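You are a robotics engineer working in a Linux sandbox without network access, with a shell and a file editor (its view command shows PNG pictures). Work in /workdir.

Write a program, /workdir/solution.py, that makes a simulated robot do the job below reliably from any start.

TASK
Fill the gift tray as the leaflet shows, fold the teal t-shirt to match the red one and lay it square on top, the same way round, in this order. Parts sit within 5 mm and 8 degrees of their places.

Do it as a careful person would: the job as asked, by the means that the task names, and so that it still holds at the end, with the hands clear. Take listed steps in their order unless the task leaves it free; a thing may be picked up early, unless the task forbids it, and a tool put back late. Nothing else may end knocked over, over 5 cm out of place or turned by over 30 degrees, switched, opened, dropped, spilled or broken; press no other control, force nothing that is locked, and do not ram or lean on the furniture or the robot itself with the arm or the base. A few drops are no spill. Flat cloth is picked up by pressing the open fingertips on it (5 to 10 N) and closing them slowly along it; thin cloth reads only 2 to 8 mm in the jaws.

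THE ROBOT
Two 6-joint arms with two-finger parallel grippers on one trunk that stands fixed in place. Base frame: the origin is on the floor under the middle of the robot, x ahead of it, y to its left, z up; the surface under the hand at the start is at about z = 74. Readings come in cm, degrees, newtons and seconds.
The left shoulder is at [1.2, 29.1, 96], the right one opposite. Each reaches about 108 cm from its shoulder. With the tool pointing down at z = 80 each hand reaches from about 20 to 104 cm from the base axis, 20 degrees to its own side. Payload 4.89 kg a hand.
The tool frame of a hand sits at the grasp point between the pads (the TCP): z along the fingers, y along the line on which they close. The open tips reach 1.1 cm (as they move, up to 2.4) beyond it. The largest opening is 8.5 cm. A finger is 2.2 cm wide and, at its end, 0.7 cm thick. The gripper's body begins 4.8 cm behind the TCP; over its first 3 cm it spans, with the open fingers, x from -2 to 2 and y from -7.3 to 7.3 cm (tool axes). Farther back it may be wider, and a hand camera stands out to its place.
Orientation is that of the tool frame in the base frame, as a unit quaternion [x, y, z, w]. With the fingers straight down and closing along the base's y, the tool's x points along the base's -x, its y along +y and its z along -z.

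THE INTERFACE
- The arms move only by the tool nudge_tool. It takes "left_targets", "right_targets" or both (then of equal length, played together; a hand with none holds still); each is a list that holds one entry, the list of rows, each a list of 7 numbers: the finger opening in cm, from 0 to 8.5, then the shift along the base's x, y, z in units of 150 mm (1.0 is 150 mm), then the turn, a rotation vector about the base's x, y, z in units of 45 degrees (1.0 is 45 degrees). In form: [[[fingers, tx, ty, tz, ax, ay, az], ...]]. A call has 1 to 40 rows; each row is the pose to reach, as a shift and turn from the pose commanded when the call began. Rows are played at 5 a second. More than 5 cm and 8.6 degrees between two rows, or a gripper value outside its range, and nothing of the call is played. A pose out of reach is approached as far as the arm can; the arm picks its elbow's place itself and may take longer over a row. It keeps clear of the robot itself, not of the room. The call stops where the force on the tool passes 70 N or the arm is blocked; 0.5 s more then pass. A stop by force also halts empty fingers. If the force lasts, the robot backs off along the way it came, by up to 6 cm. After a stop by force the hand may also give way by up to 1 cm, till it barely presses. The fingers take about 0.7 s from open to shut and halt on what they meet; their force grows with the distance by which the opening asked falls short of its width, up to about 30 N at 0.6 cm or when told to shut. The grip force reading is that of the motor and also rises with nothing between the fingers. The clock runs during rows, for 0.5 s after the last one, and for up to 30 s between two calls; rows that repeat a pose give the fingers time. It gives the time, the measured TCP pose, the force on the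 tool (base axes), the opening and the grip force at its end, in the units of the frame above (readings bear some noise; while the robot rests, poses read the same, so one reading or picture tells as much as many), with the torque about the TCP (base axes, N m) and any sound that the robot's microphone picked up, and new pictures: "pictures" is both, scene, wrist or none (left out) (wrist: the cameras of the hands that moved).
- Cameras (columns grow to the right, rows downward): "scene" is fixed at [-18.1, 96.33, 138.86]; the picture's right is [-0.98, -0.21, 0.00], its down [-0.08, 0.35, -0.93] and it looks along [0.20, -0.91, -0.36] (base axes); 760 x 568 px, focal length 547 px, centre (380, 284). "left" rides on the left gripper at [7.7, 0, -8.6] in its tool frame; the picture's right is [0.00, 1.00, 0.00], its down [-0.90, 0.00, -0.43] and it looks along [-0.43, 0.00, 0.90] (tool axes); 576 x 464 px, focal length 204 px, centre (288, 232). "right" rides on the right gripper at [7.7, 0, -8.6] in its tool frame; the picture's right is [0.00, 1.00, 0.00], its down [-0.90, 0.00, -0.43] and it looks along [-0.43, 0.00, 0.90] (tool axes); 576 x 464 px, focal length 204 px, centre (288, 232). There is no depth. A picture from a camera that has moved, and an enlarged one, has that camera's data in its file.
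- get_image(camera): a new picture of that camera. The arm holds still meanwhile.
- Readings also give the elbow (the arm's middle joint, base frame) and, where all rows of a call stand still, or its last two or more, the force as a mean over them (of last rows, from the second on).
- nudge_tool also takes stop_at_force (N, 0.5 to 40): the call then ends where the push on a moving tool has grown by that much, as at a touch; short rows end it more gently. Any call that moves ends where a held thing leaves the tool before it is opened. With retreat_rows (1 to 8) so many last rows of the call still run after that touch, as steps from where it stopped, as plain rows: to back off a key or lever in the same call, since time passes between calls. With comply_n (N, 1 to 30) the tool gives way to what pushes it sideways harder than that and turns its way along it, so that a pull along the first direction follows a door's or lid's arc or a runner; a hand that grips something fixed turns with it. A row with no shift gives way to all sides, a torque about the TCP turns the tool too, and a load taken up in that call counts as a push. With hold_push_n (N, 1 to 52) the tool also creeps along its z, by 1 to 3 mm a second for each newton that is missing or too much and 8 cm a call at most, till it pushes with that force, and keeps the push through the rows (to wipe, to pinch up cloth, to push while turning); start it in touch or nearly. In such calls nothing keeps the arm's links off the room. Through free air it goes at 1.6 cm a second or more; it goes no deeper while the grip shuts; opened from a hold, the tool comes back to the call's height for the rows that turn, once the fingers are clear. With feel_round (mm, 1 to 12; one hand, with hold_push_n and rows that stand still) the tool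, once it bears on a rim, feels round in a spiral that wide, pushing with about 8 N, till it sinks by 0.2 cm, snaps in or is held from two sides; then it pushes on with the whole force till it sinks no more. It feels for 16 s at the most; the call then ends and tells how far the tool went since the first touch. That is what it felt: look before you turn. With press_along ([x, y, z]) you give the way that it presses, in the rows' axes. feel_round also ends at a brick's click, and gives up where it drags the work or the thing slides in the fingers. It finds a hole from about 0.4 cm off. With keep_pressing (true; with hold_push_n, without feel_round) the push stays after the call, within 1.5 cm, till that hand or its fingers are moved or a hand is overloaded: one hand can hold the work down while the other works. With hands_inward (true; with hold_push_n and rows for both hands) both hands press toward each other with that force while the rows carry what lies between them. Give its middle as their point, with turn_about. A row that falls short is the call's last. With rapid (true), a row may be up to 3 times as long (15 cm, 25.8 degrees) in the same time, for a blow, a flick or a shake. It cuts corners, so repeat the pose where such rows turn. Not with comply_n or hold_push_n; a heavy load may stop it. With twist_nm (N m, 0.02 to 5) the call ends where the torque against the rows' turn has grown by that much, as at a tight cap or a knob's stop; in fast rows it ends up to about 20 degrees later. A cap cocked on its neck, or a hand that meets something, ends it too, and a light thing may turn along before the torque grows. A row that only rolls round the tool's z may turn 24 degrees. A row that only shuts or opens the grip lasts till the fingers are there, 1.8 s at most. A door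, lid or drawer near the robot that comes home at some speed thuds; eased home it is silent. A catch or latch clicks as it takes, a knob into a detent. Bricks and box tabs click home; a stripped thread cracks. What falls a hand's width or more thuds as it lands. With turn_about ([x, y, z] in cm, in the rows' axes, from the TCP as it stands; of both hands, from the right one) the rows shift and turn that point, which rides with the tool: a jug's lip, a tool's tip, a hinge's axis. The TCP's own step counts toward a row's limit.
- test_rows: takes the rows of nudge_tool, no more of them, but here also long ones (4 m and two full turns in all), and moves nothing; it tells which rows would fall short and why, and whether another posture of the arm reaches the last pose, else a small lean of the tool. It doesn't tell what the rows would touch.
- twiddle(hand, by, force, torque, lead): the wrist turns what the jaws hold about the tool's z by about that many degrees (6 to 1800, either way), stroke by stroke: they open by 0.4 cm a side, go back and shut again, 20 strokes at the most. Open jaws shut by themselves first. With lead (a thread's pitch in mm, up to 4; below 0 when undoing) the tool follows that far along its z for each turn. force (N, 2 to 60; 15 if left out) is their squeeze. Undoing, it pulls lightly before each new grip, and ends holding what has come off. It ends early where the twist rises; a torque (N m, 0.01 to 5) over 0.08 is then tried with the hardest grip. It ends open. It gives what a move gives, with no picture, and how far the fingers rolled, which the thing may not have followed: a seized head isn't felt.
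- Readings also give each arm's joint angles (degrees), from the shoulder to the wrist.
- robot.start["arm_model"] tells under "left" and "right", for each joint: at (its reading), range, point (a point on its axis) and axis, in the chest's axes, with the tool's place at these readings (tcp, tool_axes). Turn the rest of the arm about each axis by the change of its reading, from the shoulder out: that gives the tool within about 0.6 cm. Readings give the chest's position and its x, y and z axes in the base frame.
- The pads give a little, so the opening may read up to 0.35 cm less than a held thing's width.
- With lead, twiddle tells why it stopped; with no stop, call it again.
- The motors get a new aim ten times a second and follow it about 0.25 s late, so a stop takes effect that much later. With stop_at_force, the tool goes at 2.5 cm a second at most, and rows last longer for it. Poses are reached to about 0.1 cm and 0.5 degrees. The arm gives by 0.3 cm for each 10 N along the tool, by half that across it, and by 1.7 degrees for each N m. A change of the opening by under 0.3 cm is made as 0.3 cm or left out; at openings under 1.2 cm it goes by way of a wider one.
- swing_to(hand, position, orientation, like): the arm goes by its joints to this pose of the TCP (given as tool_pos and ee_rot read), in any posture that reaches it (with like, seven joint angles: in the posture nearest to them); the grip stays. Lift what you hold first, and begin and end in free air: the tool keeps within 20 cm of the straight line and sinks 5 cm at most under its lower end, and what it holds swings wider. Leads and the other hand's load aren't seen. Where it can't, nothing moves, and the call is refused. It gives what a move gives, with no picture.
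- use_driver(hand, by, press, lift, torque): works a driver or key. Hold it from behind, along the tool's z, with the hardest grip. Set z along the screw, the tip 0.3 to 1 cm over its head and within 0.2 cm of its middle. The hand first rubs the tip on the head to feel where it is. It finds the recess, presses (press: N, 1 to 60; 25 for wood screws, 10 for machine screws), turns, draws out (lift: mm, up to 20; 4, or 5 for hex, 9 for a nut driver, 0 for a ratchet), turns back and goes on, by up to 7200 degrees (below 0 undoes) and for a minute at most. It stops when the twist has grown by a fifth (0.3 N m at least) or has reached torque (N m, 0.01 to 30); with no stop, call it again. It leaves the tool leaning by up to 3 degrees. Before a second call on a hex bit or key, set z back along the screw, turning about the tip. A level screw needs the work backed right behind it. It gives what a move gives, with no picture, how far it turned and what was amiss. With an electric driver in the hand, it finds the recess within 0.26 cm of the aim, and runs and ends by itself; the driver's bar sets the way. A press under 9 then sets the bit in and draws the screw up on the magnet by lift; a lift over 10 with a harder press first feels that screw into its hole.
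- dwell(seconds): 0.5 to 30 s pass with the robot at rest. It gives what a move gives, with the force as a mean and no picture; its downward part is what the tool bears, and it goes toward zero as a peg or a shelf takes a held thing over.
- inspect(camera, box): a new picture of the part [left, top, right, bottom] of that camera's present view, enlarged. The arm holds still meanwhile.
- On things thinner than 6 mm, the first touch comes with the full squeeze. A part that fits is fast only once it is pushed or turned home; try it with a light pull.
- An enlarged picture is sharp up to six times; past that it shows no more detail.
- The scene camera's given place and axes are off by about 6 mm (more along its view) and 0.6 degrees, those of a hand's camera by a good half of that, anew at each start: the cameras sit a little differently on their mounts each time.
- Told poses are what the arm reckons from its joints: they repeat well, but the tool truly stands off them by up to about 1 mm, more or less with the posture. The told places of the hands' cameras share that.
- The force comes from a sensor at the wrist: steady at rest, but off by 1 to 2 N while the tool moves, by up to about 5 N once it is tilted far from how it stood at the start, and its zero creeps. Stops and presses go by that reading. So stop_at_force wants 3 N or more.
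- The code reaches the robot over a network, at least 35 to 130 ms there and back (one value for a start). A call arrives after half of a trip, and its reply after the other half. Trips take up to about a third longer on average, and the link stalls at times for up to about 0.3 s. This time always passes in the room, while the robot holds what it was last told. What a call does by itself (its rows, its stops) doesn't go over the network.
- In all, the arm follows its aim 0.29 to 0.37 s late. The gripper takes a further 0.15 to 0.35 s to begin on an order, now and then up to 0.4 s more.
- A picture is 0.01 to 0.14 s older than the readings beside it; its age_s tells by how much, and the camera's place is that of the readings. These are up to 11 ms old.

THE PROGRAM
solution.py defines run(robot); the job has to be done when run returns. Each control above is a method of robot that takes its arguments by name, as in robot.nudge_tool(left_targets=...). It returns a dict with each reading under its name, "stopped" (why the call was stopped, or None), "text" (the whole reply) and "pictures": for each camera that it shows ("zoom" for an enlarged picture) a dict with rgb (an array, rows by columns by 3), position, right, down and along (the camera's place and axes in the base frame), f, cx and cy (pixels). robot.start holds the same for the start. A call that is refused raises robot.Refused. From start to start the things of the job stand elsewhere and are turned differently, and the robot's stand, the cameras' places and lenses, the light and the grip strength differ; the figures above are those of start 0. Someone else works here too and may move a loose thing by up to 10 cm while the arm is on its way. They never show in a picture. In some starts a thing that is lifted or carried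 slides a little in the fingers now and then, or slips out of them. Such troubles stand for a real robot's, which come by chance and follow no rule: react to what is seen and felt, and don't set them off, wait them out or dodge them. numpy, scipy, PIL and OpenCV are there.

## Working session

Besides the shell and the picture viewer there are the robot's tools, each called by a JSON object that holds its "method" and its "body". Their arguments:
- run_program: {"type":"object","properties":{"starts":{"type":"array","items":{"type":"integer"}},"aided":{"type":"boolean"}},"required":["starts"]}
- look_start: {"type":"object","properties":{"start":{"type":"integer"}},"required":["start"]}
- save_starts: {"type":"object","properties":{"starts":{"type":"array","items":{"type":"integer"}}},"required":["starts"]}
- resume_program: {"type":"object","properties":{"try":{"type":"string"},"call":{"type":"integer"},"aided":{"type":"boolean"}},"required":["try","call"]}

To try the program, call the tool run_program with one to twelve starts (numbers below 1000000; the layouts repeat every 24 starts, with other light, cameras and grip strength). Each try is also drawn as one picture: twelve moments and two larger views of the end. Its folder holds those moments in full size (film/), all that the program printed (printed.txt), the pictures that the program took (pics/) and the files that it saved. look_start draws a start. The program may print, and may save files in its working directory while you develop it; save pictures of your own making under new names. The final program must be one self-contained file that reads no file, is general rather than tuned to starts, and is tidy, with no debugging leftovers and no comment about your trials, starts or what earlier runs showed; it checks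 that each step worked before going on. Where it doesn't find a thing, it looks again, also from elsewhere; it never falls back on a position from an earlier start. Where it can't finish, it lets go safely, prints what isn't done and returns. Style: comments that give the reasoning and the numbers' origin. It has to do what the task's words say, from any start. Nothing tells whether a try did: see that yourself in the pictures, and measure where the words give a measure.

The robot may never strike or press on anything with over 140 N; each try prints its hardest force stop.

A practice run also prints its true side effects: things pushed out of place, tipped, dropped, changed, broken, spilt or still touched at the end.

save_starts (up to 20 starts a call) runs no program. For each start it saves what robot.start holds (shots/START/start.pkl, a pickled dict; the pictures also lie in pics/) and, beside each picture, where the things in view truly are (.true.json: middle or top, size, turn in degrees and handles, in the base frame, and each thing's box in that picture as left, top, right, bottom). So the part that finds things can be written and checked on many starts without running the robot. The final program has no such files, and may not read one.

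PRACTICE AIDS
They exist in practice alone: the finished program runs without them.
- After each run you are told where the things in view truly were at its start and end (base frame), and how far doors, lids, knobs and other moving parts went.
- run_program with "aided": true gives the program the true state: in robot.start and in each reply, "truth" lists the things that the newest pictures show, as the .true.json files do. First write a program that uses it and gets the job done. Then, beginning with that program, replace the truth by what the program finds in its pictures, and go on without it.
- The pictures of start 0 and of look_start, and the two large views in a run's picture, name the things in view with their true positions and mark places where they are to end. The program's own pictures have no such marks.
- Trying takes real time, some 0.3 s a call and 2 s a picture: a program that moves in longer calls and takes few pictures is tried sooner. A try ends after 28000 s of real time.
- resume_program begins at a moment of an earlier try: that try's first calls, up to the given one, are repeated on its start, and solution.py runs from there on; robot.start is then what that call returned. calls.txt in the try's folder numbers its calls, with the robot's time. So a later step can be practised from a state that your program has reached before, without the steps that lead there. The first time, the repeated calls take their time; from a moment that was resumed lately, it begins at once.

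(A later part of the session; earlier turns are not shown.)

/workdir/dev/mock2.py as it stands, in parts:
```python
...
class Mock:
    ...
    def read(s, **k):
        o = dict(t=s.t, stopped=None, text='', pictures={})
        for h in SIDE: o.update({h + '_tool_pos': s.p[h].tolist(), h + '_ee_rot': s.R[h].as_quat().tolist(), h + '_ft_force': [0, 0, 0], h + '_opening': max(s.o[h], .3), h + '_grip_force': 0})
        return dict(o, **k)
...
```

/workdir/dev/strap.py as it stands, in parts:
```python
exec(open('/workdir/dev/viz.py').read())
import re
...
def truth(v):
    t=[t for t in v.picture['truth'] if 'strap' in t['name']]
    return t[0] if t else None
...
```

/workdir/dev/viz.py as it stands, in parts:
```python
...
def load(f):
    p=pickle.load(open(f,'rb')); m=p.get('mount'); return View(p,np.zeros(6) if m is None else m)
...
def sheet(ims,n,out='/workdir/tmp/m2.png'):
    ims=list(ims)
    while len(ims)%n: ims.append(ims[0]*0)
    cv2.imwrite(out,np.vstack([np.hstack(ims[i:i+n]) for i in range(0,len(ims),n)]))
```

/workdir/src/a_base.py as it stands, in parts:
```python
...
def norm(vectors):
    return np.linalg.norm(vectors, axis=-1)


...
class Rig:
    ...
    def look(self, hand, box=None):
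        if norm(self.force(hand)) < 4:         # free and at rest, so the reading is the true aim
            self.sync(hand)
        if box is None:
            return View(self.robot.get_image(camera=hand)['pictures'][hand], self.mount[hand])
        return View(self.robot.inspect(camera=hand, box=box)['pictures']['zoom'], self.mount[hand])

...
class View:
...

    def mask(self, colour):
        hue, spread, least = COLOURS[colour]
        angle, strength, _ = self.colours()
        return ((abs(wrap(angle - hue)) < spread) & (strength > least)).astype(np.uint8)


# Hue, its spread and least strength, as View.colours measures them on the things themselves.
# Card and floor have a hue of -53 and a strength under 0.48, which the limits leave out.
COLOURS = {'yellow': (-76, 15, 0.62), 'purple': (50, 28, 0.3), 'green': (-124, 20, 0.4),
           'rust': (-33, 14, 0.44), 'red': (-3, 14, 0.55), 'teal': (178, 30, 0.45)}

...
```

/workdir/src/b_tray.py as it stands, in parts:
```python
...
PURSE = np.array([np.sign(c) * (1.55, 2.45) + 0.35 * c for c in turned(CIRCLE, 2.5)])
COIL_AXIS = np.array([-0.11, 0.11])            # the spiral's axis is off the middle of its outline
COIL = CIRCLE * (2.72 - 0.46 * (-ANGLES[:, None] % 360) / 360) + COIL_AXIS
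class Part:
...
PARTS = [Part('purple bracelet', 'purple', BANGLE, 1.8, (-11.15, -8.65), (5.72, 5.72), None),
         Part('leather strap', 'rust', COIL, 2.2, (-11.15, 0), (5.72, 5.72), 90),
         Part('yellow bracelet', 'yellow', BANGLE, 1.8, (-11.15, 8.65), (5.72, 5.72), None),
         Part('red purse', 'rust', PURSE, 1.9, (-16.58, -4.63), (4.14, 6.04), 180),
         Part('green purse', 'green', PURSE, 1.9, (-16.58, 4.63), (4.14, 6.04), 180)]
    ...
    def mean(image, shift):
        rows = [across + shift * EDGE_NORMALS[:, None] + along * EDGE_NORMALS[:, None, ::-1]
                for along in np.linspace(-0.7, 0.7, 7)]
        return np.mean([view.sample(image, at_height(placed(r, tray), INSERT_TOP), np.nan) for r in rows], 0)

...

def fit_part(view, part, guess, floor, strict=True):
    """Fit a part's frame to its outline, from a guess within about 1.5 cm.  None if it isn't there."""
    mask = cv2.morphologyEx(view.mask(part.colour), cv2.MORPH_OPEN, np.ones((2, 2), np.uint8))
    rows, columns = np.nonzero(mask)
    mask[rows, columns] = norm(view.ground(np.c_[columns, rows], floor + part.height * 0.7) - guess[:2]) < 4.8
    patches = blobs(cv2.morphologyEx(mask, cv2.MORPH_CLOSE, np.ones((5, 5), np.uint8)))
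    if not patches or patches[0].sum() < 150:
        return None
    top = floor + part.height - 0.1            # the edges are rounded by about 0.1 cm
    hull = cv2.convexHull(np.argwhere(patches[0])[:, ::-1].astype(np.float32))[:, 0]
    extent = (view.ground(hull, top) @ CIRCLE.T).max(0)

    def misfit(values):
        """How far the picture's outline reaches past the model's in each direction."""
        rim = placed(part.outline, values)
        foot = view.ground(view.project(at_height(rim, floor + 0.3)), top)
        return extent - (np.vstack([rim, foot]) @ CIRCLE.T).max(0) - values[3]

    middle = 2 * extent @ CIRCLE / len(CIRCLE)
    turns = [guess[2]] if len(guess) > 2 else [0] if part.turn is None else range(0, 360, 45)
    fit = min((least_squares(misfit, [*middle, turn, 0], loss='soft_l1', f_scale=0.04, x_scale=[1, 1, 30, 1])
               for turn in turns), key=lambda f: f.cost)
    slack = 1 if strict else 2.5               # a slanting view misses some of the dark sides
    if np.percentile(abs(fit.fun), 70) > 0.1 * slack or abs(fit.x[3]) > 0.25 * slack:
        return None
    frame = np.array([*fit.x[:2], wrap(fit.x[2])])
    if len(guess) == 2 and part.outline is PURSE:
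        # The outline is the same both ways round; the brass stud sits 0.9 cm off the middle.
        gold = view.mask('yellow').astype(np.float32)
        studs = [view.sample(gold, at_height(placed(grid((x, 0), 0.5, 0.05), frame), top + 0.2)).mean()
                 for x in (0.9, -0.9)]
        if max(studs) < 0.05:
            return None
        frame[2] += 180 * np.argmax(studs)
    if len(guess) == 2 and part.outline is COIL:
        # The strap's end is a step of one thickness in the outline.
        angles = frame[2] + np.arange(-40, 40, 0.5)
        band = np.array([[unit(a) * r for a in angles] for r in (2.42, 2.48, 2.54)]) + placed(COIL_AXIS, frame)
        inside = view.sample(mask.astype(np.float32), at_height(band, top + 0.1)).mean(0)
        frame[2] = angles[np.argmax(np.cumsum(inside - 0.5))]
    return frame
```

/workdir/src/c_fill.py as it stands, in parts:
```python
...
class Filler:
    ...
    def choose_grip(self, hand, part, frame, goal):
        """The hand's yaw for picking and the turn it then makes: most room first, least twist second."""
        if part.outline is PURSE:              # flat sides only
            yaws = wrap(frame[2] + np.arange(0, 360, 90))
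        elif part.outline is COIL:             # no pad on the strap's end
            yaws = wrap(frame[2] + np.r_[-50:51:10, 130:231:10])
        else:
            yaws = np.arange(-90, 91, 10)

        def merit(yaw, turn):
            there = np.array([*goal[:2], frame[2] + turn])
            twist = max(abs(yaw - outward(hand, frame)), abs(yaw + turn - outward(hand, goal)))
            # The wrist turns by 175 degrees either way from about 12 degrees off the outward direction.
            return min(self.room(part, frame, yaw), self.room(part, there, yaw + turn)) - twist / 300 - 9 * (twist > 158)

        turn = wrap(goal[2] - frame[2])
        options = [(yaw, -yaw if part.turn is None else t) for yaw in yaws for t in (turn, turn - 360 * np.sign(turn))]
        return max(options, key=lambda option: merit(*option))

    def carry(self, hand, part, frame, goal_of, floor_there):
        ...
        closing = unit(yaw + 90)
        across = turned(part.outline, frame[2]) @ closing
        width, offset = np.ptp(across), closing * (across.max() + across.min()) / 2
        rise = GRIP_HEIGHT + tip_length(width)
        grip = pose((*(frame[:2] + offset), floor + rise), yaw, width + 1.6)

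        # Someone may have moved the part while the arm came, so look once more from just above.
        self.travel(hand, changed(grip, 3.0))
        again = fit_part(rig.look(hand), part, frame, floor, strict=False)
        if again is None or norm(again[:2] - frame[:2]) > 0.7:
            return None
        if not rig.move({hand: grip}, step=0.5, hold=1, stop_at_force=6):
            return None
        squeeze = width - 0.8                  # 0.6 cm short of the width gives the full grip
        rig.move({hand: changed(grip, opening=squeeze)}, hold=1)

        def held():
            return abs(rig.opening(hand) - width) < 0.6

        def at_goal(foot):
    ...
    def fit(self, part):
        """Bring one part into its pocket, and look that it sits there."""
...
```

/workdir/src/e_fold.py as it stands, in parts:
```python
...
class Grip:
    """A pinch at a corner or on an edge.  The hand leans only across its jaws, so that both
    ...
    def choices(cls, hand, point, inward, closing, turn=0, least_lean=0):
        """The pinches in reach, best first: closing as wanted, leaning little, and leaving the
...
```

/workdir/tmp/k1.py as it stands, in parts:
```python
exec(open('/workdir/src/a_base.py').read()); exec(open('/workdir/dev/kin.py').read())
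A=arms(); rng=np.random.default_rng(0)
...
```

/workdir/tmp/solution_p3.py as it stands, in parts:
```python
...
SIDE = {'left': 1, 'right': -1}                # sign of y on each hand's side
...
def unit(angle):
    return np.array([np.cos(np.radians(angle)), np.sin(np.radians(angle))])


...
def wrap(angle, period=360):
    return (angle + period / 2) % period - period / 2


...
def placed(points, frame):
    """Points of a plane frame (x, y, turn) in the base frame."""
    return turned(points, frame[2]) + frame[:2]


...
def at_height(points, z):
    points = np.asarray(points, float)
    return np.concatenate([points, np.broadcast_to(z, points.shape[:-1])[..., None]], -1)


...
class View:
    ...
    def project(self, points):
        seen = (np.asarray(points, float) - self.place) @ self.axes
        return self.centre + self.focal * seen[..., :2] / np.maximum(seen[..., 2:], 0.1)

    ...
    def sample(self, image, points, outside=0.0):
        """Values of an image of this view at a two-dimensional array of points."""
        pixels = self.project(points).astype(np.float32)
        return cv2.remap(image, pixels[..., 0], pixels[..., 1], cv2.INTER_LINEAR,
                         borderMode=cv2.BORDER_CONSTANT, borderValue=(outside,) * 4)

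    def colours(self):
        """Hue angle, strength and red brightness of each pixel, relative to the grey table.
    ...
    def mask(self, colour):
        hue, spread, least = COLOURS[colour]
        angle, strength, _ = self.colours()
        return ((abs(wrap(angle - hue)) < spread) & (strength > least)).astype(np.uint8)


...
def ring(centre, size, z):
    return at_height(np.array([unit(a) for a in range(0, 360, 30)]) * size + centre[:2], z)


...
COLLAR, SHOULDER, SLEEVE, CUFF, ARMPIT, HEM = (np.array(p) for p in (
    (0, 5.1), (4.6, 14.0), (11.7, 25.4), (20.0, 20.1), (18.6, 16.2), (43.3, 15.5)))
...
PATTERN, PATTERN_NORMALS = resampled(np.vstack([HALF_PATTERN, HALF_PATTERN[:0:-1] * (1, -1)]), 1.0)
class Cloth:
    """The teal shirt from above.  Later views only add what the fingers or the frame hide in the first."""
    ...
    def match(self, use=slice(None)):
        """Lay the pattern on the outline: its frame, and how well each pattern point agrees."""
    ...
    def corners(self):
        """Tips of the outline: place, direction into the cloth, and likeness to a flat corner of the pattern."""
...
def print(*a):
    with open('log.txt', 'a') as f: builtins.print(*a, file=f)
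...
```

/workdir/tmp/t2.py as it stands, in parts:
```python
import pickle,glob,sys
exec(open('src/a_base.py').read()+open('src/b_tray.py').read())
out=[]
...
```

View /workdir/tmp/m2.png

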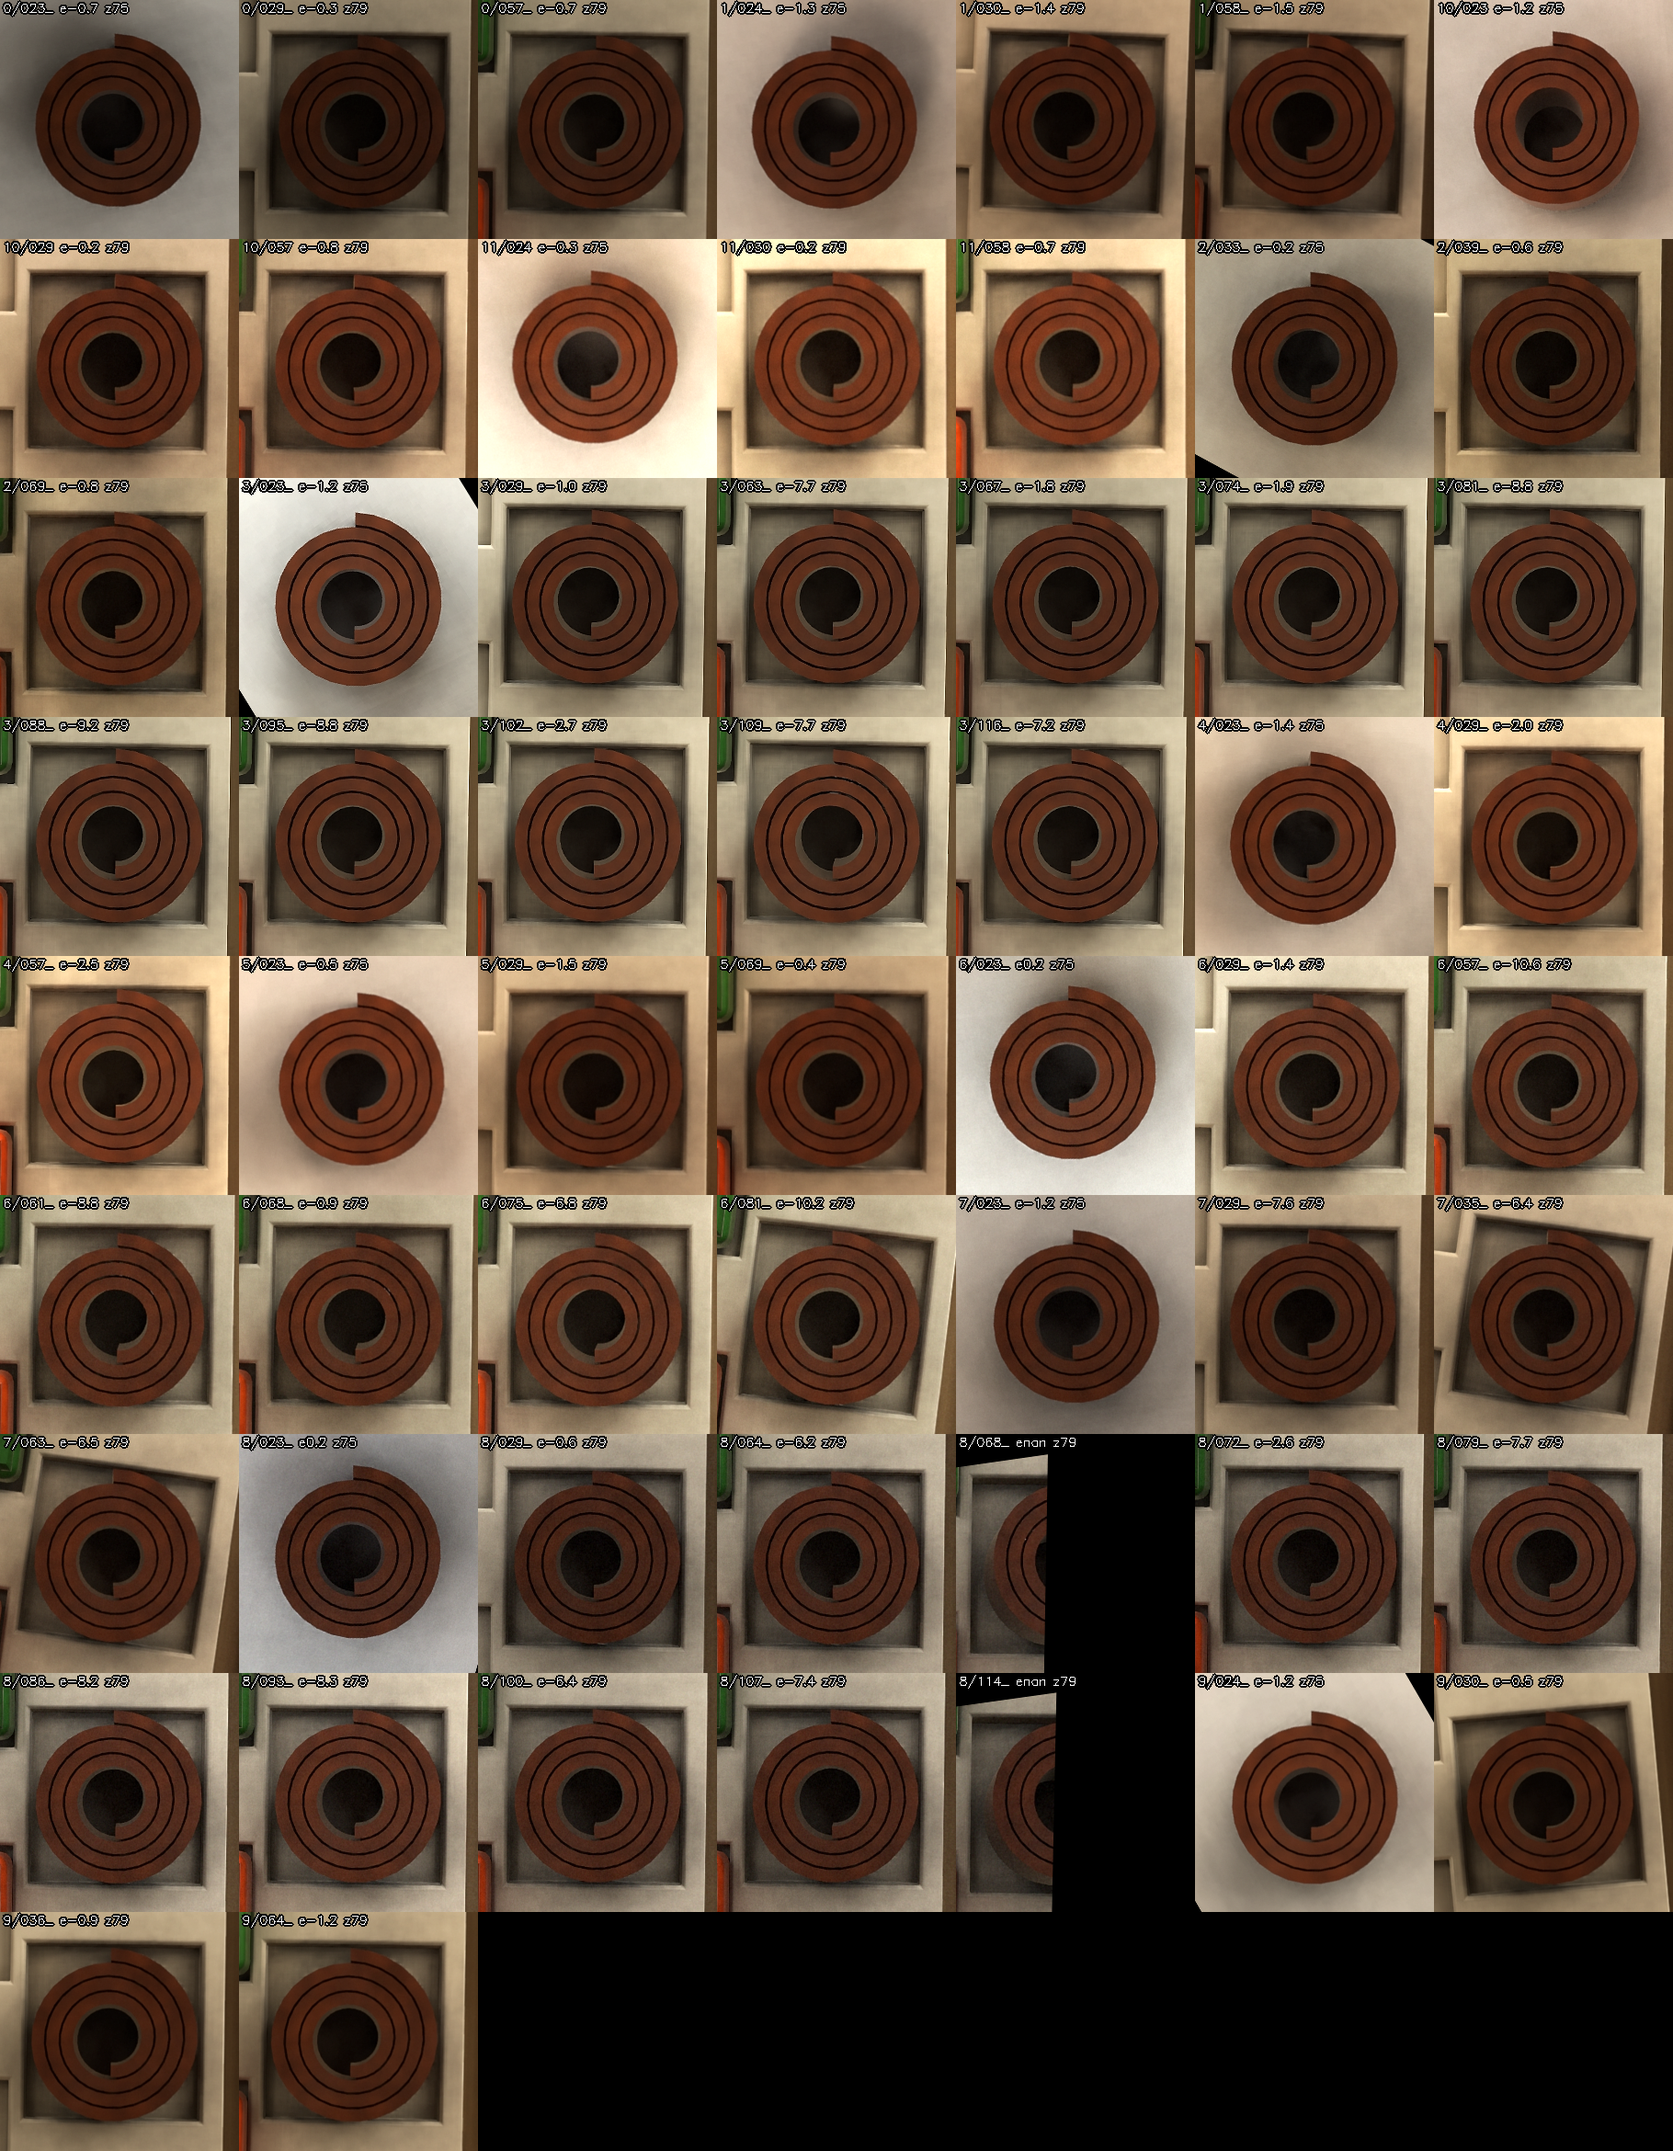

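```bash
cd /workdir && python3 - <<'E'
import re
s=open('src/b_tray.py').read()
old=s[s.index("        # The strap's end is a step of one thickness"):s.index("    return frame\n",s.index("        # The strap's end is a step of one thickness"))]
new='''        # The strap's end is a step of one thickness in the outline.  A dark seam runs along the
        # middle of that thickness, so the reddest point across it counts.
        angles, redness = frame[2] + np.arange(-30, 30, 0.25), view.colours()[1]
        band = np.array([[unit(a) * r for a in angles] for r in np.arange(2.44, 2.7, 0.03)]) + placed(COIL_AXIS, frame)
        along = view.sample(redness, at_height(band, top + 0.1)).max(0)
        step = ndimage.gaussian_filter1d(along, 6, order=1)
        frame[2] = angles[np.argmin(step)]
'''
open('src/b_tray.py','w').write(s.replace(old,new))
E
cat > tmp/t.py <<'E'
__name__='x'
exec(open('/workdir/dev/strap.py').read())
E=[];bad=[]
for f,r in items:
    v=load(f); t=truth(v)
    if not t: continue
    c=np.array(t['centre'])
    if 'measure' in f:
        fr=fit_part(v,PARTS[1],c[:2],c[2]-1.1)
        E.append(np.nan if fr is None else wrap(fr[2]-t['yaw']-180))
    elif 'None' in r: bad.append(f)
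print(np.array(E)); print(bad)
E
python3 tmp/t.py
```

```text
[ 0.3  1.   1.1 -1.3 -0.6 -0.5 -1.4  0.8  0.4 -0.3  1.3  0.8 -0.2  0.9  1.7 -0.4  0.5  0.6  0.1  0.1  0.2  0.1  0.2  0.3  0.1  0.3 -0.6 -0.3 -0.   0.2  1.   1.1  0.2  0.4  0.2 -0.  -0.2 -0.   0.5
 -0.2  0.7  0.9  0.7 -0.   1.4  1.2  nan  1.4  1.3  1.6  1.   1.1  1.1  nan -0.4  1.2  0.1  0.3]
['/workdir/runs/015_start3/068_fit_r.pkl', '/workdir/runs/015_start3/075_fit_r.pkl', '/workdir/runs/015_start3/082_fit_r.pkl', '/workdir/runs/015_start3/089_fit_r.pkl', '/workdir/runs/015_start3/096_fit_r.pkl', '/workdir/runs/015_start3/103_fit_r.pkl', '/workdir/runs/015_start3/110_fit_r.pkl', '/workdir/runs/015_start3/117_fit_r.pkl', '/workdir/runs/015_start6/062_fit_r.pkl', '/workdir/runs/015_start6/069_fit_r.pkl', '/workdir/runs/015_start8/073_fit_r.pkl', '/workdir/runs/015_start8/080_fit_r.pkl', '/workdir/runs/015_start8/087_fit_r.pkl', '/workdir/runs/015_start8/094_fit_r.pkl', '/workdir/runs/015_start8/101_fit_r.pkl', '/workdir/runs/015_start8/108_fit_r.pkl']
```

```bash
cd /workdir && cat > tmp/t.py <<'E'
exec(open('/workdir/dev/viz.py').read())
ims=[]
for f in ['3/068','6/062','8/073','7/030']:
    g=glob.glob(f'/workdir/runs/015_start{f}_*.pkl')[0]; v=load(g)
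    c=[t for t in v.picture['truth'] if 'strap' in t['name']][0]['centre']; p=v.project(c).astype(int)
    m=v.mask('rust'); im=np.clip(v.rgb[...,::-1]*1.5,0,255).astype(np.uint8); o=im.copy(); o[m>0]=(255,0,255)
    cut=lambda a:cv2.resize(a[max(p[1]-100,0):max(p[1]-100,0)+200,p[0]-100:p[0]+100],None,fx=2,fy=2)
    ims.append(np.vstack([cut(im),cut(o)]))
sheet(ims,4)
E
python3 tmp/t.py
```

```text
(no output)
```

View /workdir/tmp/m2.png

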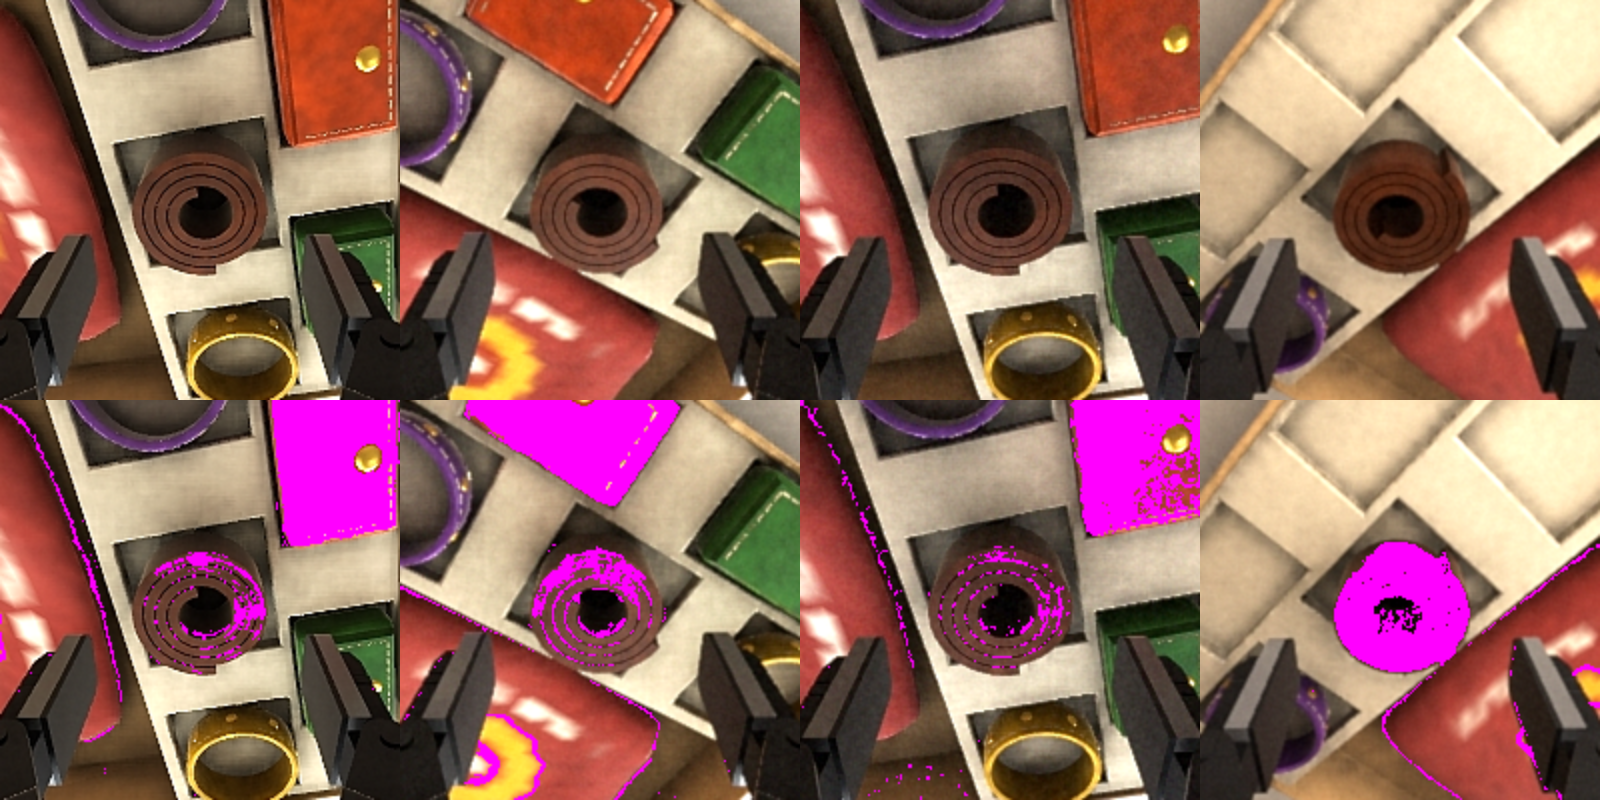

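```bash
cd /workdir && cat > tmp/t.py <<'E'
exec(open('/workdir/dev/viz.py').read())
import collections
R=collections.defaultdict(list)
for g in sorted(glob.glob('/workdir/runs/015_start*/0[0-5]*_r*.pkl')+glob.glob('/workdir/runs/015_start[368]/*_fit_r.pkl')):
    tag=g.split('/')[-1][4:-4]
    if tag.split('_')[0] not in('measure','fit','survey'): continue
    v=load(g); h,s,b=v.colours()
    ts=[t for t in v.picture['truth'] if 'strap' in t['name']]
    for t in ts:
        c=np.array(t['centre']); P=np.array([ring(c,r,c[2]+1.1) for r in (1.3,1.7,2.0)]); px=v.project(P)
        if px.min()<5 or px[...,0].max()>570 or px[...,1].max()>(460 if 'z' in tag else 290) or c[2]>80: continue
        H=np.median(v.sample(h,P)); S=np.median(v.sample(s,P)); R[tag].append((H,S,g.split('start')[1][:6]))
for k,r in R.items():
    a=np.array([x[:2] for x in r]); print(k,len(r),'hue',np.percentile(a[:,0],[0,5,50,95,100]),'str',np.round(np.percentile(a[:,1],[0,5,50,95,100])*100))
    print('   ',[(round(x[0]),round(x[1],2),x[2]) for x in sorted(r,key=lambda x:-x[0])[:6]])
E
python3 tmp/t.py 2>&1 | sed 's/np.float32//g'
```

```text
survey_r 17 hue [-36.  -35.6 -33.4 -30.6 -29.4] str [65. 65. 71. 78. 80.]
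    [(-29, (0.65), '8/012_'), (-31, (0.71), '1/013_'), (-31, (0.69), '10/012'), (-31, (0.65), '6/012_'), (-32, (0.71), '5/012_'), (-33, (0.71), '11/013')]
survey_rz 13 hue [-36.3 -36.2 -33.2 -31.5 -30.7] str [63. 67. 70. 76. 79.]
    [(-31, (0.63), '8/013_'), (-32, (0.72), '10/013'), (-32, (0.7), '3/013_'), (-32, (0.69), '5/013_'), (-32, (0.69), '6/013_'), (-33, (0.7), '1/014_')]
measure_r 98 hue [-37.5 -37.  -32.8 -24.   -7.4] str [21. 50. 68. 79. 83.]
    [(-7, (0.21), '10/020'), (-14, (0.28), '11/021'), (-14, (0.33), '6/020_'), (-19, (0.41), '3/020_'), (-22, (0.51), '4/020_'), (-24, (0.53), '3/044_')]
measure_rz 32 hue [-34.5 -32.6 -27.2 -23.1 -21.6] str [54. 55. 62. 72. 74.]
    [(-22, (0.56), '6/057_'), (-23, (0.54), '7/035_'), (-23, (0.56), '4/057_'), (-23, (0.55), '8/029_'), (-24, (0.58), '2/039_'), (-24, (0.6), '4/029_')]
fit_r 54 hue [-37.6 -36.6 -27.1 -16.5 -14.7] str [39. 40. 57. 78. 80.]
    [(-15, (0.39), '3/075_'), (-15, (0.41), '3/068_'), (-15, (0.43), '8/073_'), (-17, (0.39), '8/080_'), (-17, (0.41), '3/110_'), (-18, (0.41), '8/094_')]
```

```bash
cd /workdir && python3 - <<'E'
s=open('src/a_base.py').read()
s=s.replace('''    def mask(self, colour):
        hue, spread, least = COLOURS[colour]
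        angle, strength, _ = self.colours()
        return ((abs(wrap(angle - hue)) < spread) & (strength > least)).astype(np.uint8)''','''    def mask(self, colour, slack=1.0):
        hue, spread, least = COLOURS[colour]
        angle, strength, _ = self.colours()
        return ((abs(wrap(angle - hue)) < spread * slack) & (strength > least / slack)).astype(np.uint8)''')
s=s.replace('''# Card and floor have a hue of -53 and a strength under 0.48, which the limits leave out.
''','''# Card and floor have a hue of -53 and a strength under 0.48, which the limits leave out.
# From close by the strap's leather has a bluish sheen, which takes its hue up to -15.
''').replace("'rust': (-33, 14, 0.44), 'red'","'rust': (-33, 14, 0.44), 'leather': (-29, 18, 0.42),\n           'red'")
open('src/a_base.py','w').write(s)
s=open('src/b_tray.py').read()
s=s.replace('def fit_part(view, part, guess, floor, strict=True):','''def still_there(view, part, frame, floor):
    """Whether a slanting view shows the part's colour all round the rim of its top."""
    rim = at_height(placed(0.94 * part.outline, frame), floor + part.height - 0.2)
    return view.sample(cv2.dilate(view.mask(part.colour, 1.6), np.ones((3, 3))), rim[None]).mean() > 0.75


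def fit_part(view, part, guess, floor):''')
s=s.replace('''    mask = cv2.morphologyEx(view.mask(part.colour), cv2.MORPH_OPEN, np.ones((2, 2), np.uint8))
''','''    mask = view.mask('leather' if part.outline is COIL else part.colour)
    mask = cv2.morphologyEx(mask, cv2.MORPH_OPEN, np.ones((2, 2), np.uint8))
''').replace('guess[:2]) < 4.8','guess) < 4.8')
s=s.replace("turns = [guess[2]] if len(guess) > 2 else [0] if part.turn is None else range(0, 360, 45)","turns = [0] if part.turn is None else range(0, 360, 45)")
s=s.replace('''    slack = 1 if strict else 2.5               # a slanting view misses some of the dark sides
    if np.percentile(abs(fit.fun), 70) > 0.1 * slack or abs(fit.x[3]) > 0.25 * slack:''','''    if np.percentile(abs(fit.fun), 70) > 0.1 or abs(fit.x[3]) > 0.25:''')
s=s.replace("if len(guess) == 2 and part.outline is PURSE","if part.outline is PURSE").replace("if len(guess) == 2 and part.outline is COIL","if part.outline is COIL")
s=s.replace("frame[2] = angles[np.argmin(step)]","frame[2] = angles[np.argmin(step)]")
open('src/b_tray.py','w').write(s)
s=open('src/c_fill.py').read()
s=s.replace('''        again = fit_part(rig.look(hand), part, frame, floor, strict=False)
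        if again is None or norm(again[:2] - frame[:2]) > 0.7:
            return None
''','''        if not still_there(rig.look(hand), part, frame, floor):
            return None
''')
open('src/c_fill.py','w').write(s)
E
cat > tmp/t.py <<'E'
__name__='x'
exec(open('/workdir/dev/strap.py').read())
E=[]
for f,r in items:
    v=load(f); t=truth(v)
    if t and 'measure' in f:
        c=np.array(t['centre']); fr=fit_part(v,PARTS[1],c[:2],c[2]-1.1)
        E.append([np.nan]*2 if fr is None else (wrap(fr[2]-t['yaw']-180),norm(fr[:2]-c[:2])*10))
print(np.array(E).T)
# pre-grip check on all recorded views
byname={p.name:p for p in PARTS}; out=[]
for d in sorted(glob.glob('/workdir/runs/015_start*')):
    prev=None
    for l in open(d+'/log.txt'):
        m=re.search(r'pic (\S+)',l)
        if m: last=m[1]
        m=re.search(r'fit_part (.*) -> (.*)',l)
        if m and 'measure' in last: prev=None if 'None' in m[2] else np.array(m[2].strip('[] ').split(),float)
        elif m and prev is not None:
            v=load(d+'/'+last+'.pkl'); part=byname[m[1]]; t=min(v.picture['truth'],key=lambda t:norm(np.array(t['centre'][:2])-prev[:2])); off=norm(np.array(t['centre'][:2])-prev[:2])
            floor=t.get('foot_top_z',[74])[0] if off<1 else 74
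            sh=lambda fr:v.sample(cv2.dilate(v.mask(part.colour,1.6),np.ones((3,3))),at_height(placed(.94*part.outline,fr),floor+part.height-.2)[None]).mean()
            out.append((part.name,off,sh(prev),max(sh(prev+np.r_[1.2*unit(a),0]) for a in range(0,360,45))))
for n in byname:
    a=np.array([o[1:] for o in out if o[0]==n]); print(n,'\n',np.round(a.T*(np.array([10,100,100])[:,None])).astype(int))
E
python3 tmp/t.py
```

```text
[[ 0.2  0.9  1.2 -1.4 -0.5 -0.4 -1.2  0.8  0.5 -0.4  1.4  0.9 -0.2  0.7  1.7 -0.4  0.5  0.6  0.3  0.4  0.3  0.1  0.2  0.4  0.1  0.3 -0.4 -0.3  0.   0.2  1.1  1.3  0.1  0.2  0.1 -0.1 -0.2 -0.1  0.4
  -0.2  0.7  0.7  0.8 -0.1  1.5  1.2  nan  1.2  1.5  1.6  1.2  1.   1.4  nan -0.5  1.   0.1  0.2]
 [ 0.4  1.3  1.1  1.2  0.9  0.7  1.5  0.5  0.6  1.   0.4  0.6  0.1  0.3  0.1  0.4  0.7  0.6  0.5  0.5  0.5  0.4  0.3  0.6  0.3  0.4  0.7  0.5  0.3  1.4  1.4  1.5  1.2  1.5  1.6  1.6  1.4  1.6  0.9
   0.5  0.3  0.5  0.6  0.6  0.9  1.1  nan  0.8  1.   1.1  0.9  0.8  0.8  nan  1.2  1.6  1.6  1.5]]
purple bracelet 
 [[  1   1   1   1   1   1   1   1   1   1   0   1   2]
 [100 100 100 100 100 100 100 100 100 100 100 100 100]
 [ 49  49  50  47  50  51  46  47  42  50  42  47  39]]
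leather strap 
 [[  0   1   2   1   0   0   0   1   1   0   0   1   0   0   1   1   1   2   1   2   1   0   1   1   1   1   1   1   1   1   2]
 [100 100 100 100 100 100 100  99 100 100 100 100 100 100 100 100 100 100 100 100 100 100 100  99 100  99  99  99  99 100 100]
 [ 60  60  62  61  58  61  72  69  64  64  65  64  68  64  62  57  62  72  68  67  61  69  58  68  62  61  61  62  61  58  78]]
yellow bracelet 
 [[  1   0   1   0   1   1   1   2   1   1   1   2]
 [100 100 100 100 100 100 100 100 100 100 100 100]
 [ 49  50  50  43  49  51  50  40  50  53  49  39]]
red purse 
 [[  1   1   1   1   0   1   1   4   1   0   1   0   1]
 [100 100 100 100 100 100 100  39 100 100 100 100 100]
 [ 50  50  50  50  50  75  50  50  50  50  50  50  50]]
green purse 
 [[  0   1   1   1   1   0   1   0   1   1   0   0  77   1   1]
 [100 100  94 100 100 100 100 100 100 100 100 100   0 100 100]
 [ 50  50  50  50  50  50  50  50  50  50  50  50  33  50  50]]
```

```bash
cd /workdir && sed -i 's/rim\[None\]).mean() > 0.75/rim[None]).mean() > 0.85/' src/b_tray.py && awk '/SCAN/{n++} n>=4 && n<=5' runs/015_start9/log.txt | cut -c1-210 | head -70
```

```text
SCAN area 943.1875 [([[72.2, -4.6, 74.6], [66.9, -18.3, 74.6], [95.1, -0.7, 74.4], [62.0, 25.2, 74.9]], [80.4, 19.8, 74.1], 0.64, 78.2)]
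SIDE 50.07026779958312 None
#221 t326.7 r1973 pinch<shake_out<lay_out<fold | r [67.7, -17.7, 76.3] F[-1.5, -0.8, 6.1] o4.55 g1.0 
#222 t328.4 r2004 pinch<shake_out<lay_out | r [67.6, -15.5, 76.5] F[0.0, -1.8, 4.2] o0.26 g26.6 
#223 t332.1 r2063 lowest_corner<shake_out<lay_out | l [66.0, 36.0, 106.0] F[0.4, 0.1, 0.3] o8.51 g0.0 | r [75.1, 6.8, 137.2] F[1.9, 2.3, -1.9] o0.26 g26.6 
#224 t334.4 r2090 lowest_corner<shake_out<lay_out | r [75.0, 6.7, 137.3] F[2.2, 2.1, -2.1] o0.26 g27.0 
#225 t339.1 r2155 lowest_corner<shake_out<lay_out | l [81.8, 13.9, 104.0] F[-0.2, 0.3, 0.5] o8.51 g0.0 | r [75.6, -30.2, 96.2] F[-0.4, 1.3, -0.4] o0.26 g26.7 
#226 pic 090_lowest_corner_l
#227 test every row is in reach
#228 t341.6 r2191 pinch<lowest_corner<shake_out<lay_out | l [77.6, 8.3, 76.3] F[-0.6, -0.7, 7.6] o4.59 g0.8 
#229 t343.9 r2230 pinch<lowest_corner<shake_out | l [78.2, 6.1, 76.6] F[-0.6, -0.5, 6.9] o0.26 g7.5 
#230 t347.7 r2284 stretch<shake_out<lay_out | l [83.1, 20.4, 115.7] F[-0.5, 0.3, -0.3] o0.26 g7.8 | r [83.2, -20.5, 115.7] F[-0.1, 2.3, -2.4] o0.26 g26.3 
#231 t351.4 r2328 stretch<shake_out<lay_out | l [83.1, 26.7, 115.6] F[0.1, -1.8, -0.1] o0.26 g7.8 | r [83.1, -26.8, 115.7] F[-0.4, 4.6, -1.9] o0.26 g26.5 stopped in row 8 (right hand): the force on the tool cha
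#232 pic 091_taut_s
#233 t352.9 r2349 drape<lay_plainly<shake_out | l [69.1, 26.4, 113.8] F[0.0, -1.8, -0.3] o0.26 g7.4 | r [69.2, -26.4, 113.7] F[-0.3, 3.7, -2.2] o0.26 g26.8 
#234 t354.6 r2374 drape<lay_plainly<shake_out | l [90.1, 26.1, 91.9] F[-0.6, -1.7, 0.1] o0.26 g7.7 | r [90.1, -26.3, 91.8] F[-0.1, 3.4, -2.7] o0.26 g26.6 
#235 t356.5 r2398 drape<lay_plainly<shake_out | l [66.8, 26.2, 80.3] F[0.7, -1.2, 0.1] o0.26 g7.1 | r [66.8, -26.2, 80.2] F[0.2, 2.7, -1.3] o0.26 g26.8 
#236 pic 092_lay_plainly_l
#237 pic 093_lay_plainly_r
far tip [96.84 -9.19]
#238 t358.6 r2427 lay_plainly<shake_out<lay_out | l [62.8, 33.9, 78.0] F[0.4, -1.9, 0.3] o0.26 g7.3 | r [62.8, -17.9, 77.9] F[-0.1, 1.0, -0.3] o0.26 g27.1 
#239 t361.1 r2452 release<lay_plainly<shake_out<lay_out | l [62.8, 33.9, 85.9] F[0.1, 0.5, 0.6] o3.0 g0.0 | r [62.8, -17.9, 85.9] F[-0.6, -0.3, -0.3] o2.97 g0.1 
#240 t363.3 r2455 scan<scan<lay_out<fold | l [66.0, 36.0, 106.0] F[0.2, 0.7, 0.5] o8.51 g0.1 | r [76.8, -3.0, 108.2] F[-0.4, -0.4, -0.3] o8.51 g0.1 
#241 pic 094_scan_r
#242 t364.5 r2457 scan<scan<lay_out<fold | l [66.0, 36.0, 106.0] F[0.9, 0.6, 0.3] o8.51 g0.0 | r [80.5, -10.1, 111.1] F[0.0, 0.4, -0.6] o8.51 g0.1 
#243 pic 095_scan_r
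SCAN area 1032.4375 [([[75.6, 5.0, 74.2], [62.0, -19.3, 75.3], [91.5, -3.6, 74.6], [59.1, 32.1, 74.6]], [82.5, 20.3, 74.2], 0.71, 76.2)]
#244 test every row is in reach
SIDE 81.9648035708685 [('left', array([89.46, -2.05]), np.float64(29.32173992308186), array([17.44,  9.79])), ('right', array([ 62.07, -17.09]), np.float64(44.321739923081836), array([0., 0.]))]
#245 t368.7 r2470 pinch<lay_by_side<lay_out<fold | l [89.7, -4.1, 76.6] F[0.4, 0.3, 4.9] o4.55 g0.8 | r [62.8, -17.8, 76.3] F[-1.5, -1.0, 7.1] o4.59 g1.3 
#246 t371.0 r2502 pinch<lay_by_side<lay_out | l [88.7, -2.5, 76.8] F[0.1, -0.2, 3.7] o0.33 g26.5 | r [62.2, -17.1, 76.6] F[-1.6, -1.2, 5.0] o0.33 g26.5 
#247 t374.7 r2556 stretch<lay_by_side<lay_out | l [82.2, 12.4, 125.7] F[-0.2, 0.9, -0.3] o0.33 g27.1 | r [82.2, -17.0, 124.2] F[0.3, 2.0, -2.0] o0.33 g27.1 
#248 t377.4 r2592 stretch<lay_by_side<lay_out | l [82.2, 16.5, 125.9] F[0.0, -2.0, -0.5] o0.33 g26.8 | r [82.2, -21.2, 124.0] F[0.3, 4.1, -2.3] o0.33 g26.7 stopped in row 6 (right hand): the force on the tool c
gap 35.81264473462524 31.03369136922
#249 pic 096_taut_s
#250 t378.9 r2614 drape<lay_by_side<lay_out | l [69.2, 13.2, 125.8] F[-0.1, 0.4, -0.2] o0.33 g26.7 | r [69.1, -22.6, 124.1] F[0.0, 2.5, -1.8] o0.33 g26.8 
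#251 t380.9 r2650 drape<lay_by_side<lay_out | l [90.1, 13.1, 103.8] F[-0.2, -0.1, 0.0] o0.33 g26.7 | r [90.1, -22.4, 102.1] F[-0.1, 2.3, -2.1] o0.33 g27.0 
#252 t384.9 r2692 drape<lay_by_side<lay_out | l [46.6, 13.2, 79.3] F[0.5, -0.6, 0.2] o0.33 g27.1 | r [55.4, -22.5, 79.2] F[-0.2, 2.1, -1.0] o0.33 g26.7 
#253 pic 097_lay_by_side_l
yellow 0.0
#254 pic 098_draped_s
#255 t388.0 r2721 fold_over<lay_by_side<lay_out | l [73.0, 12.5, 77.7] F[-0.3, -0.9, 0.7] o0.33 g27.1 | r [64.1, -22.1, 77.7] F[0.0, 0.6, 0.5] o0.33 g26.5 
#256 t390.7 r2740 release<fold_over<lay_by_side<lay_out | l [73.1, 12.5, 85.6] F[-0.1, 0.6, -0.3] o3.0 g0.1 | r [64.1, -22.1, 85.7] F[-0.1, -0.5, -0.5] o3.04 g0.1 
#257 t394.5 r2743 scan<scan<lay_out<fold | l [65.9, 36.1, 106.0] F[0.9, 0.3, 0.2] o8.51 g0.1 | r [76.8, -3.1, 108.2] F[-0.7, 0.0, -0.3] o8.48 g0.0 
#258 pic 099_scan_r
#259 t396.6 r2745 scan<scan<lay_out<fold | l [66.0, 36.0, 106.0] F[0.0, 0.2, -0.1] o8.51 g0.0 | r [80.6, -10.0, 111.0] F[-0.1, 0.1, -0.7] o8.48 g0.0 
#260 pic 100_scan_r
```

```bash
cd /workdir && cat > tmp/t.py <<'E'
exec(open('/workdir/dev/viz.py').read()); exec(open('/workdir/src/e_fold.py').read())
import re
for s,n in [(0,97),(2,87),(4,91),(4,97),(6,99),(6,116),(7,81),(7,87),(7,93),(7,99),(7,105),(9,88),(11,86)]:
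    V=[load(f'/workdir/runs/015_start{s}/{k:03d}_scan_r.pkl') for k in (n,n+1)]; cloth=Cloth(V)
    edge=float(re.search(r'FILLED \[.*?\] (\S+)',open(f'/workdir/runs/015_start{s}/log.txt').read())[1])
    frame,fit=cloth.match(); corners=cloth.corners(); print(s,n,'edge',round(edge,1),'m',round(fit.sum()),frame)
    for side in (1,-1):
        for nm,corner,inward in (('sl',SLEEVE,-77),('hem',HEM,-135)):
            point,inward=placed(corner*(1,side),frame),frame[2]+side*inward
            clean=fit[norm(PATTERN-corner*(1,side))<4].mean(); tip=min(corners,key=lambda c:norm(c[0]-point))
            if norm(tip[0]-point)<9: print('    ',side,nm,point,'clean %.2f'%clean,'tip',tip[0],'d %.1f a %.0f'%(norm(tip[0]-point),wrap(tip[1]-inward)),[len(Grip.choices(h,point,inward,frame[2]+90)) for h in SIDE])
E
python3 tmp/t.py; grep -h -B3 "^SIDE.*None" runs/015_start{2,4,7}/log.txt | grep test | head
```

```text
0 97 edge 60.0 m 55 [ 80.  -23.8 140.7]
     1 sl [ 54.9 -36. ] clean 0.00 tip [ 60.2 -36.5] d 5.4 a 4 [18, 20]
     -1 sl [87.1  3.3] clean 0.96 tip [86.4  3.2] d 0.7 a 6 [20, 20]
     -1 hem [56.3 15.6] clean 0.00 tip [61.6 16.1] d 5.3 a 5 [20, 19]
2 87 edge 64.8 m 59 [  86.5   17.3 -142.9]
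     1 sl [ 92.5 -10. ] clean 0.48 tip [91.6 -9.1] d 1.3 a -6 [12, 18]
     1 hem [ 61.3 -21.2] clean 0.00 tip [ 63.4 -18. ] d 3.8 a -34 [19, 20]
     -1 sl [61.8 30.5] clean 0.00 tip [66.2 32.8] d 4.9 a -30 [20, 18]
4 91 edge 60.0 m 49 [  74.4   19.1 -127. ]
     1 sl [87.6 -5.6] clean 0.74 tip [86.2 -6. ] d 1.5 a -11 [16, 20]
     1 hem [ 60.7 -24.8] clean 0.21 tip [ 61.3 -23. ] d 2.0 a -23 [19, 20]
4 97 edge 60.0 m 73 [ 84.2 -20.7 141.4]
     1 sl [ 59.2 -33.2] clean 0.70 tip [ 60.1 -33.1] d 0.9 a -1 [16, 20]
     -1 sl [90.9  6.5] clean 0.86 tip [90.3  6.1] d 0.7 a 5 [20, 16]
     -1 hem [60.  18.4] clean 0.00 tip [63.  19.2] d 3.2 a 7 [20, 19]
6 99 edge 64.8 m 56 [  87.3   21.9 -145.2]
     1 sl [92.2 -5.6] clean 0.83 tip [91.7 -4.7] d 1.0 a 3 [13, 18]
     1 hem [ 60.6 -15.5] clean 0.00 tip [ 66.1 -17.4] d 5.8 a 2 [18, 20]
     -1 sl [63.2 36.1] clean 0.00 tip [66.2 35.5] d 3.0 a 3 [20, 12]
6 116 edge 64.8 m 48 [  84.1   19.4 -134.9]
     1 sl [93.8 -6.8] clean 0.12 tip [90.8 -7.4] d 3.1 a -8 [10, 16]
     1 hem [ 64.5 -22.2] clean 0.00 tip [ 67.9 -22.6] d 3.4 a -1 [18, 20]
     -1 sl [57.9 29.1] clean 0.00 tip [66.  29.9] d 8.2 a -7 [20, 18]
7 81 edge 64.8 m 59 [  88.4   19.3 -141.7]
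     1 sl [94.9 -7.9] clean 1.00 tip [94.3 -7.8] d 0.6 a -2 [10, 16]
     1 hem [ 64.  -19.7] clean 0.00 tip [ 64.1 -14.3] d 5.4 a -22 [19, 20]
     -1 sl [63.5 32. ] clean 0.00 tip [66.  32.3] d 2.6 a 17 [20, 17]
7 87 edge 64.8 m 69 [ 87.6 -21.5 146.4]
     1 sl [ 63.8 -36.2] clean 0.00 tip [ 66.2 -36.9] d 2.4 a -6 [12, 20]
     -1 sl [91.9  6.1] clean 1.00 tip [91.5  6.1] d 0.4 a 1 [18, 13]
     -1 hem [60.1 15.3] clean 0.00 tip [63.8 13.9] d 4.0 a 13 [20, 18]
7 93 edge 64.8 m 57 [  86.    15.7 -142.7]
     1 sl [ 92.1 -11.6] clean 0.96 tip [ 91.5 -11.3] d 0.7 a -2 [10, 20]
     1 hem [ 61.  -22.9] clean 0.00 tip [ 66.8 -18.9] d 7.0 a -26 [19, 20]
     -1 sl [61.3 28.8] clean 0.00 tip [64.5 29.4] d 3.2 a 2 [20, 19]
7 99 edge 64.8 m 54 [  85.    15.7 -146. ]
     1 sl [ 89.5 -11.9] clean 0.98 tip [ 88.6 -11.9] d 0.9 a -8 [11, 20]
     1 hem [ 57.8 -21.4] clean 0.00 tip [ 64.4 -17.8] d 7.5 a -40 [18, 20]
     -1 sl [61.1 30.2] clean 0.00 tip [64.1 29.8] d 3.0 a 14 [20, 18]
7 105 edge 64.8 m 60 [  84.1    7.9 -136.7]
     1 sl [ 93.  -18.6] clean 0.37 tip [ 91. -19.] d 2.1 a -11 [4, 20]
     1 hem [ 63.2 -33.1] clean 0.00 tip [ 65.7 -32.2] d 2.6 a -35 [14, 20]
     -1 sl [58.2 18.4] clean 0.00 tip [64.8 16.4] d 7.0 a 6 [20, 18]
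9 88 edge 59.8 m 50 [  83.5   23.7 -130.3]
     1 sl [95.3 -1.7] clean 1.00 tip [94.9 -1.7] d 0.4 a -1 [13, 14]
     1 hem [ 67.3 -19.4] clean 0.92 tip [ 67.8 -18.8] d 0.7 a -0 [18, 20]
     -1 sl [56.5 31.2] clean 0.00 tip [60.1 26.6] d 5.8 a 16 [20, 18]
11 86 edge 59.8 m 44 [  71.2   22.3 -120.5]
     1 sl [87.1 -0.7] clean 0.64 tip [85.9 -1. ] d 1.2 a -4 [20, 20]
     1 hem [ 62.6 -22.9] clean 0.28 tip [ 63.2 -21.5] d 1.5 a -12 [18, 20]
```

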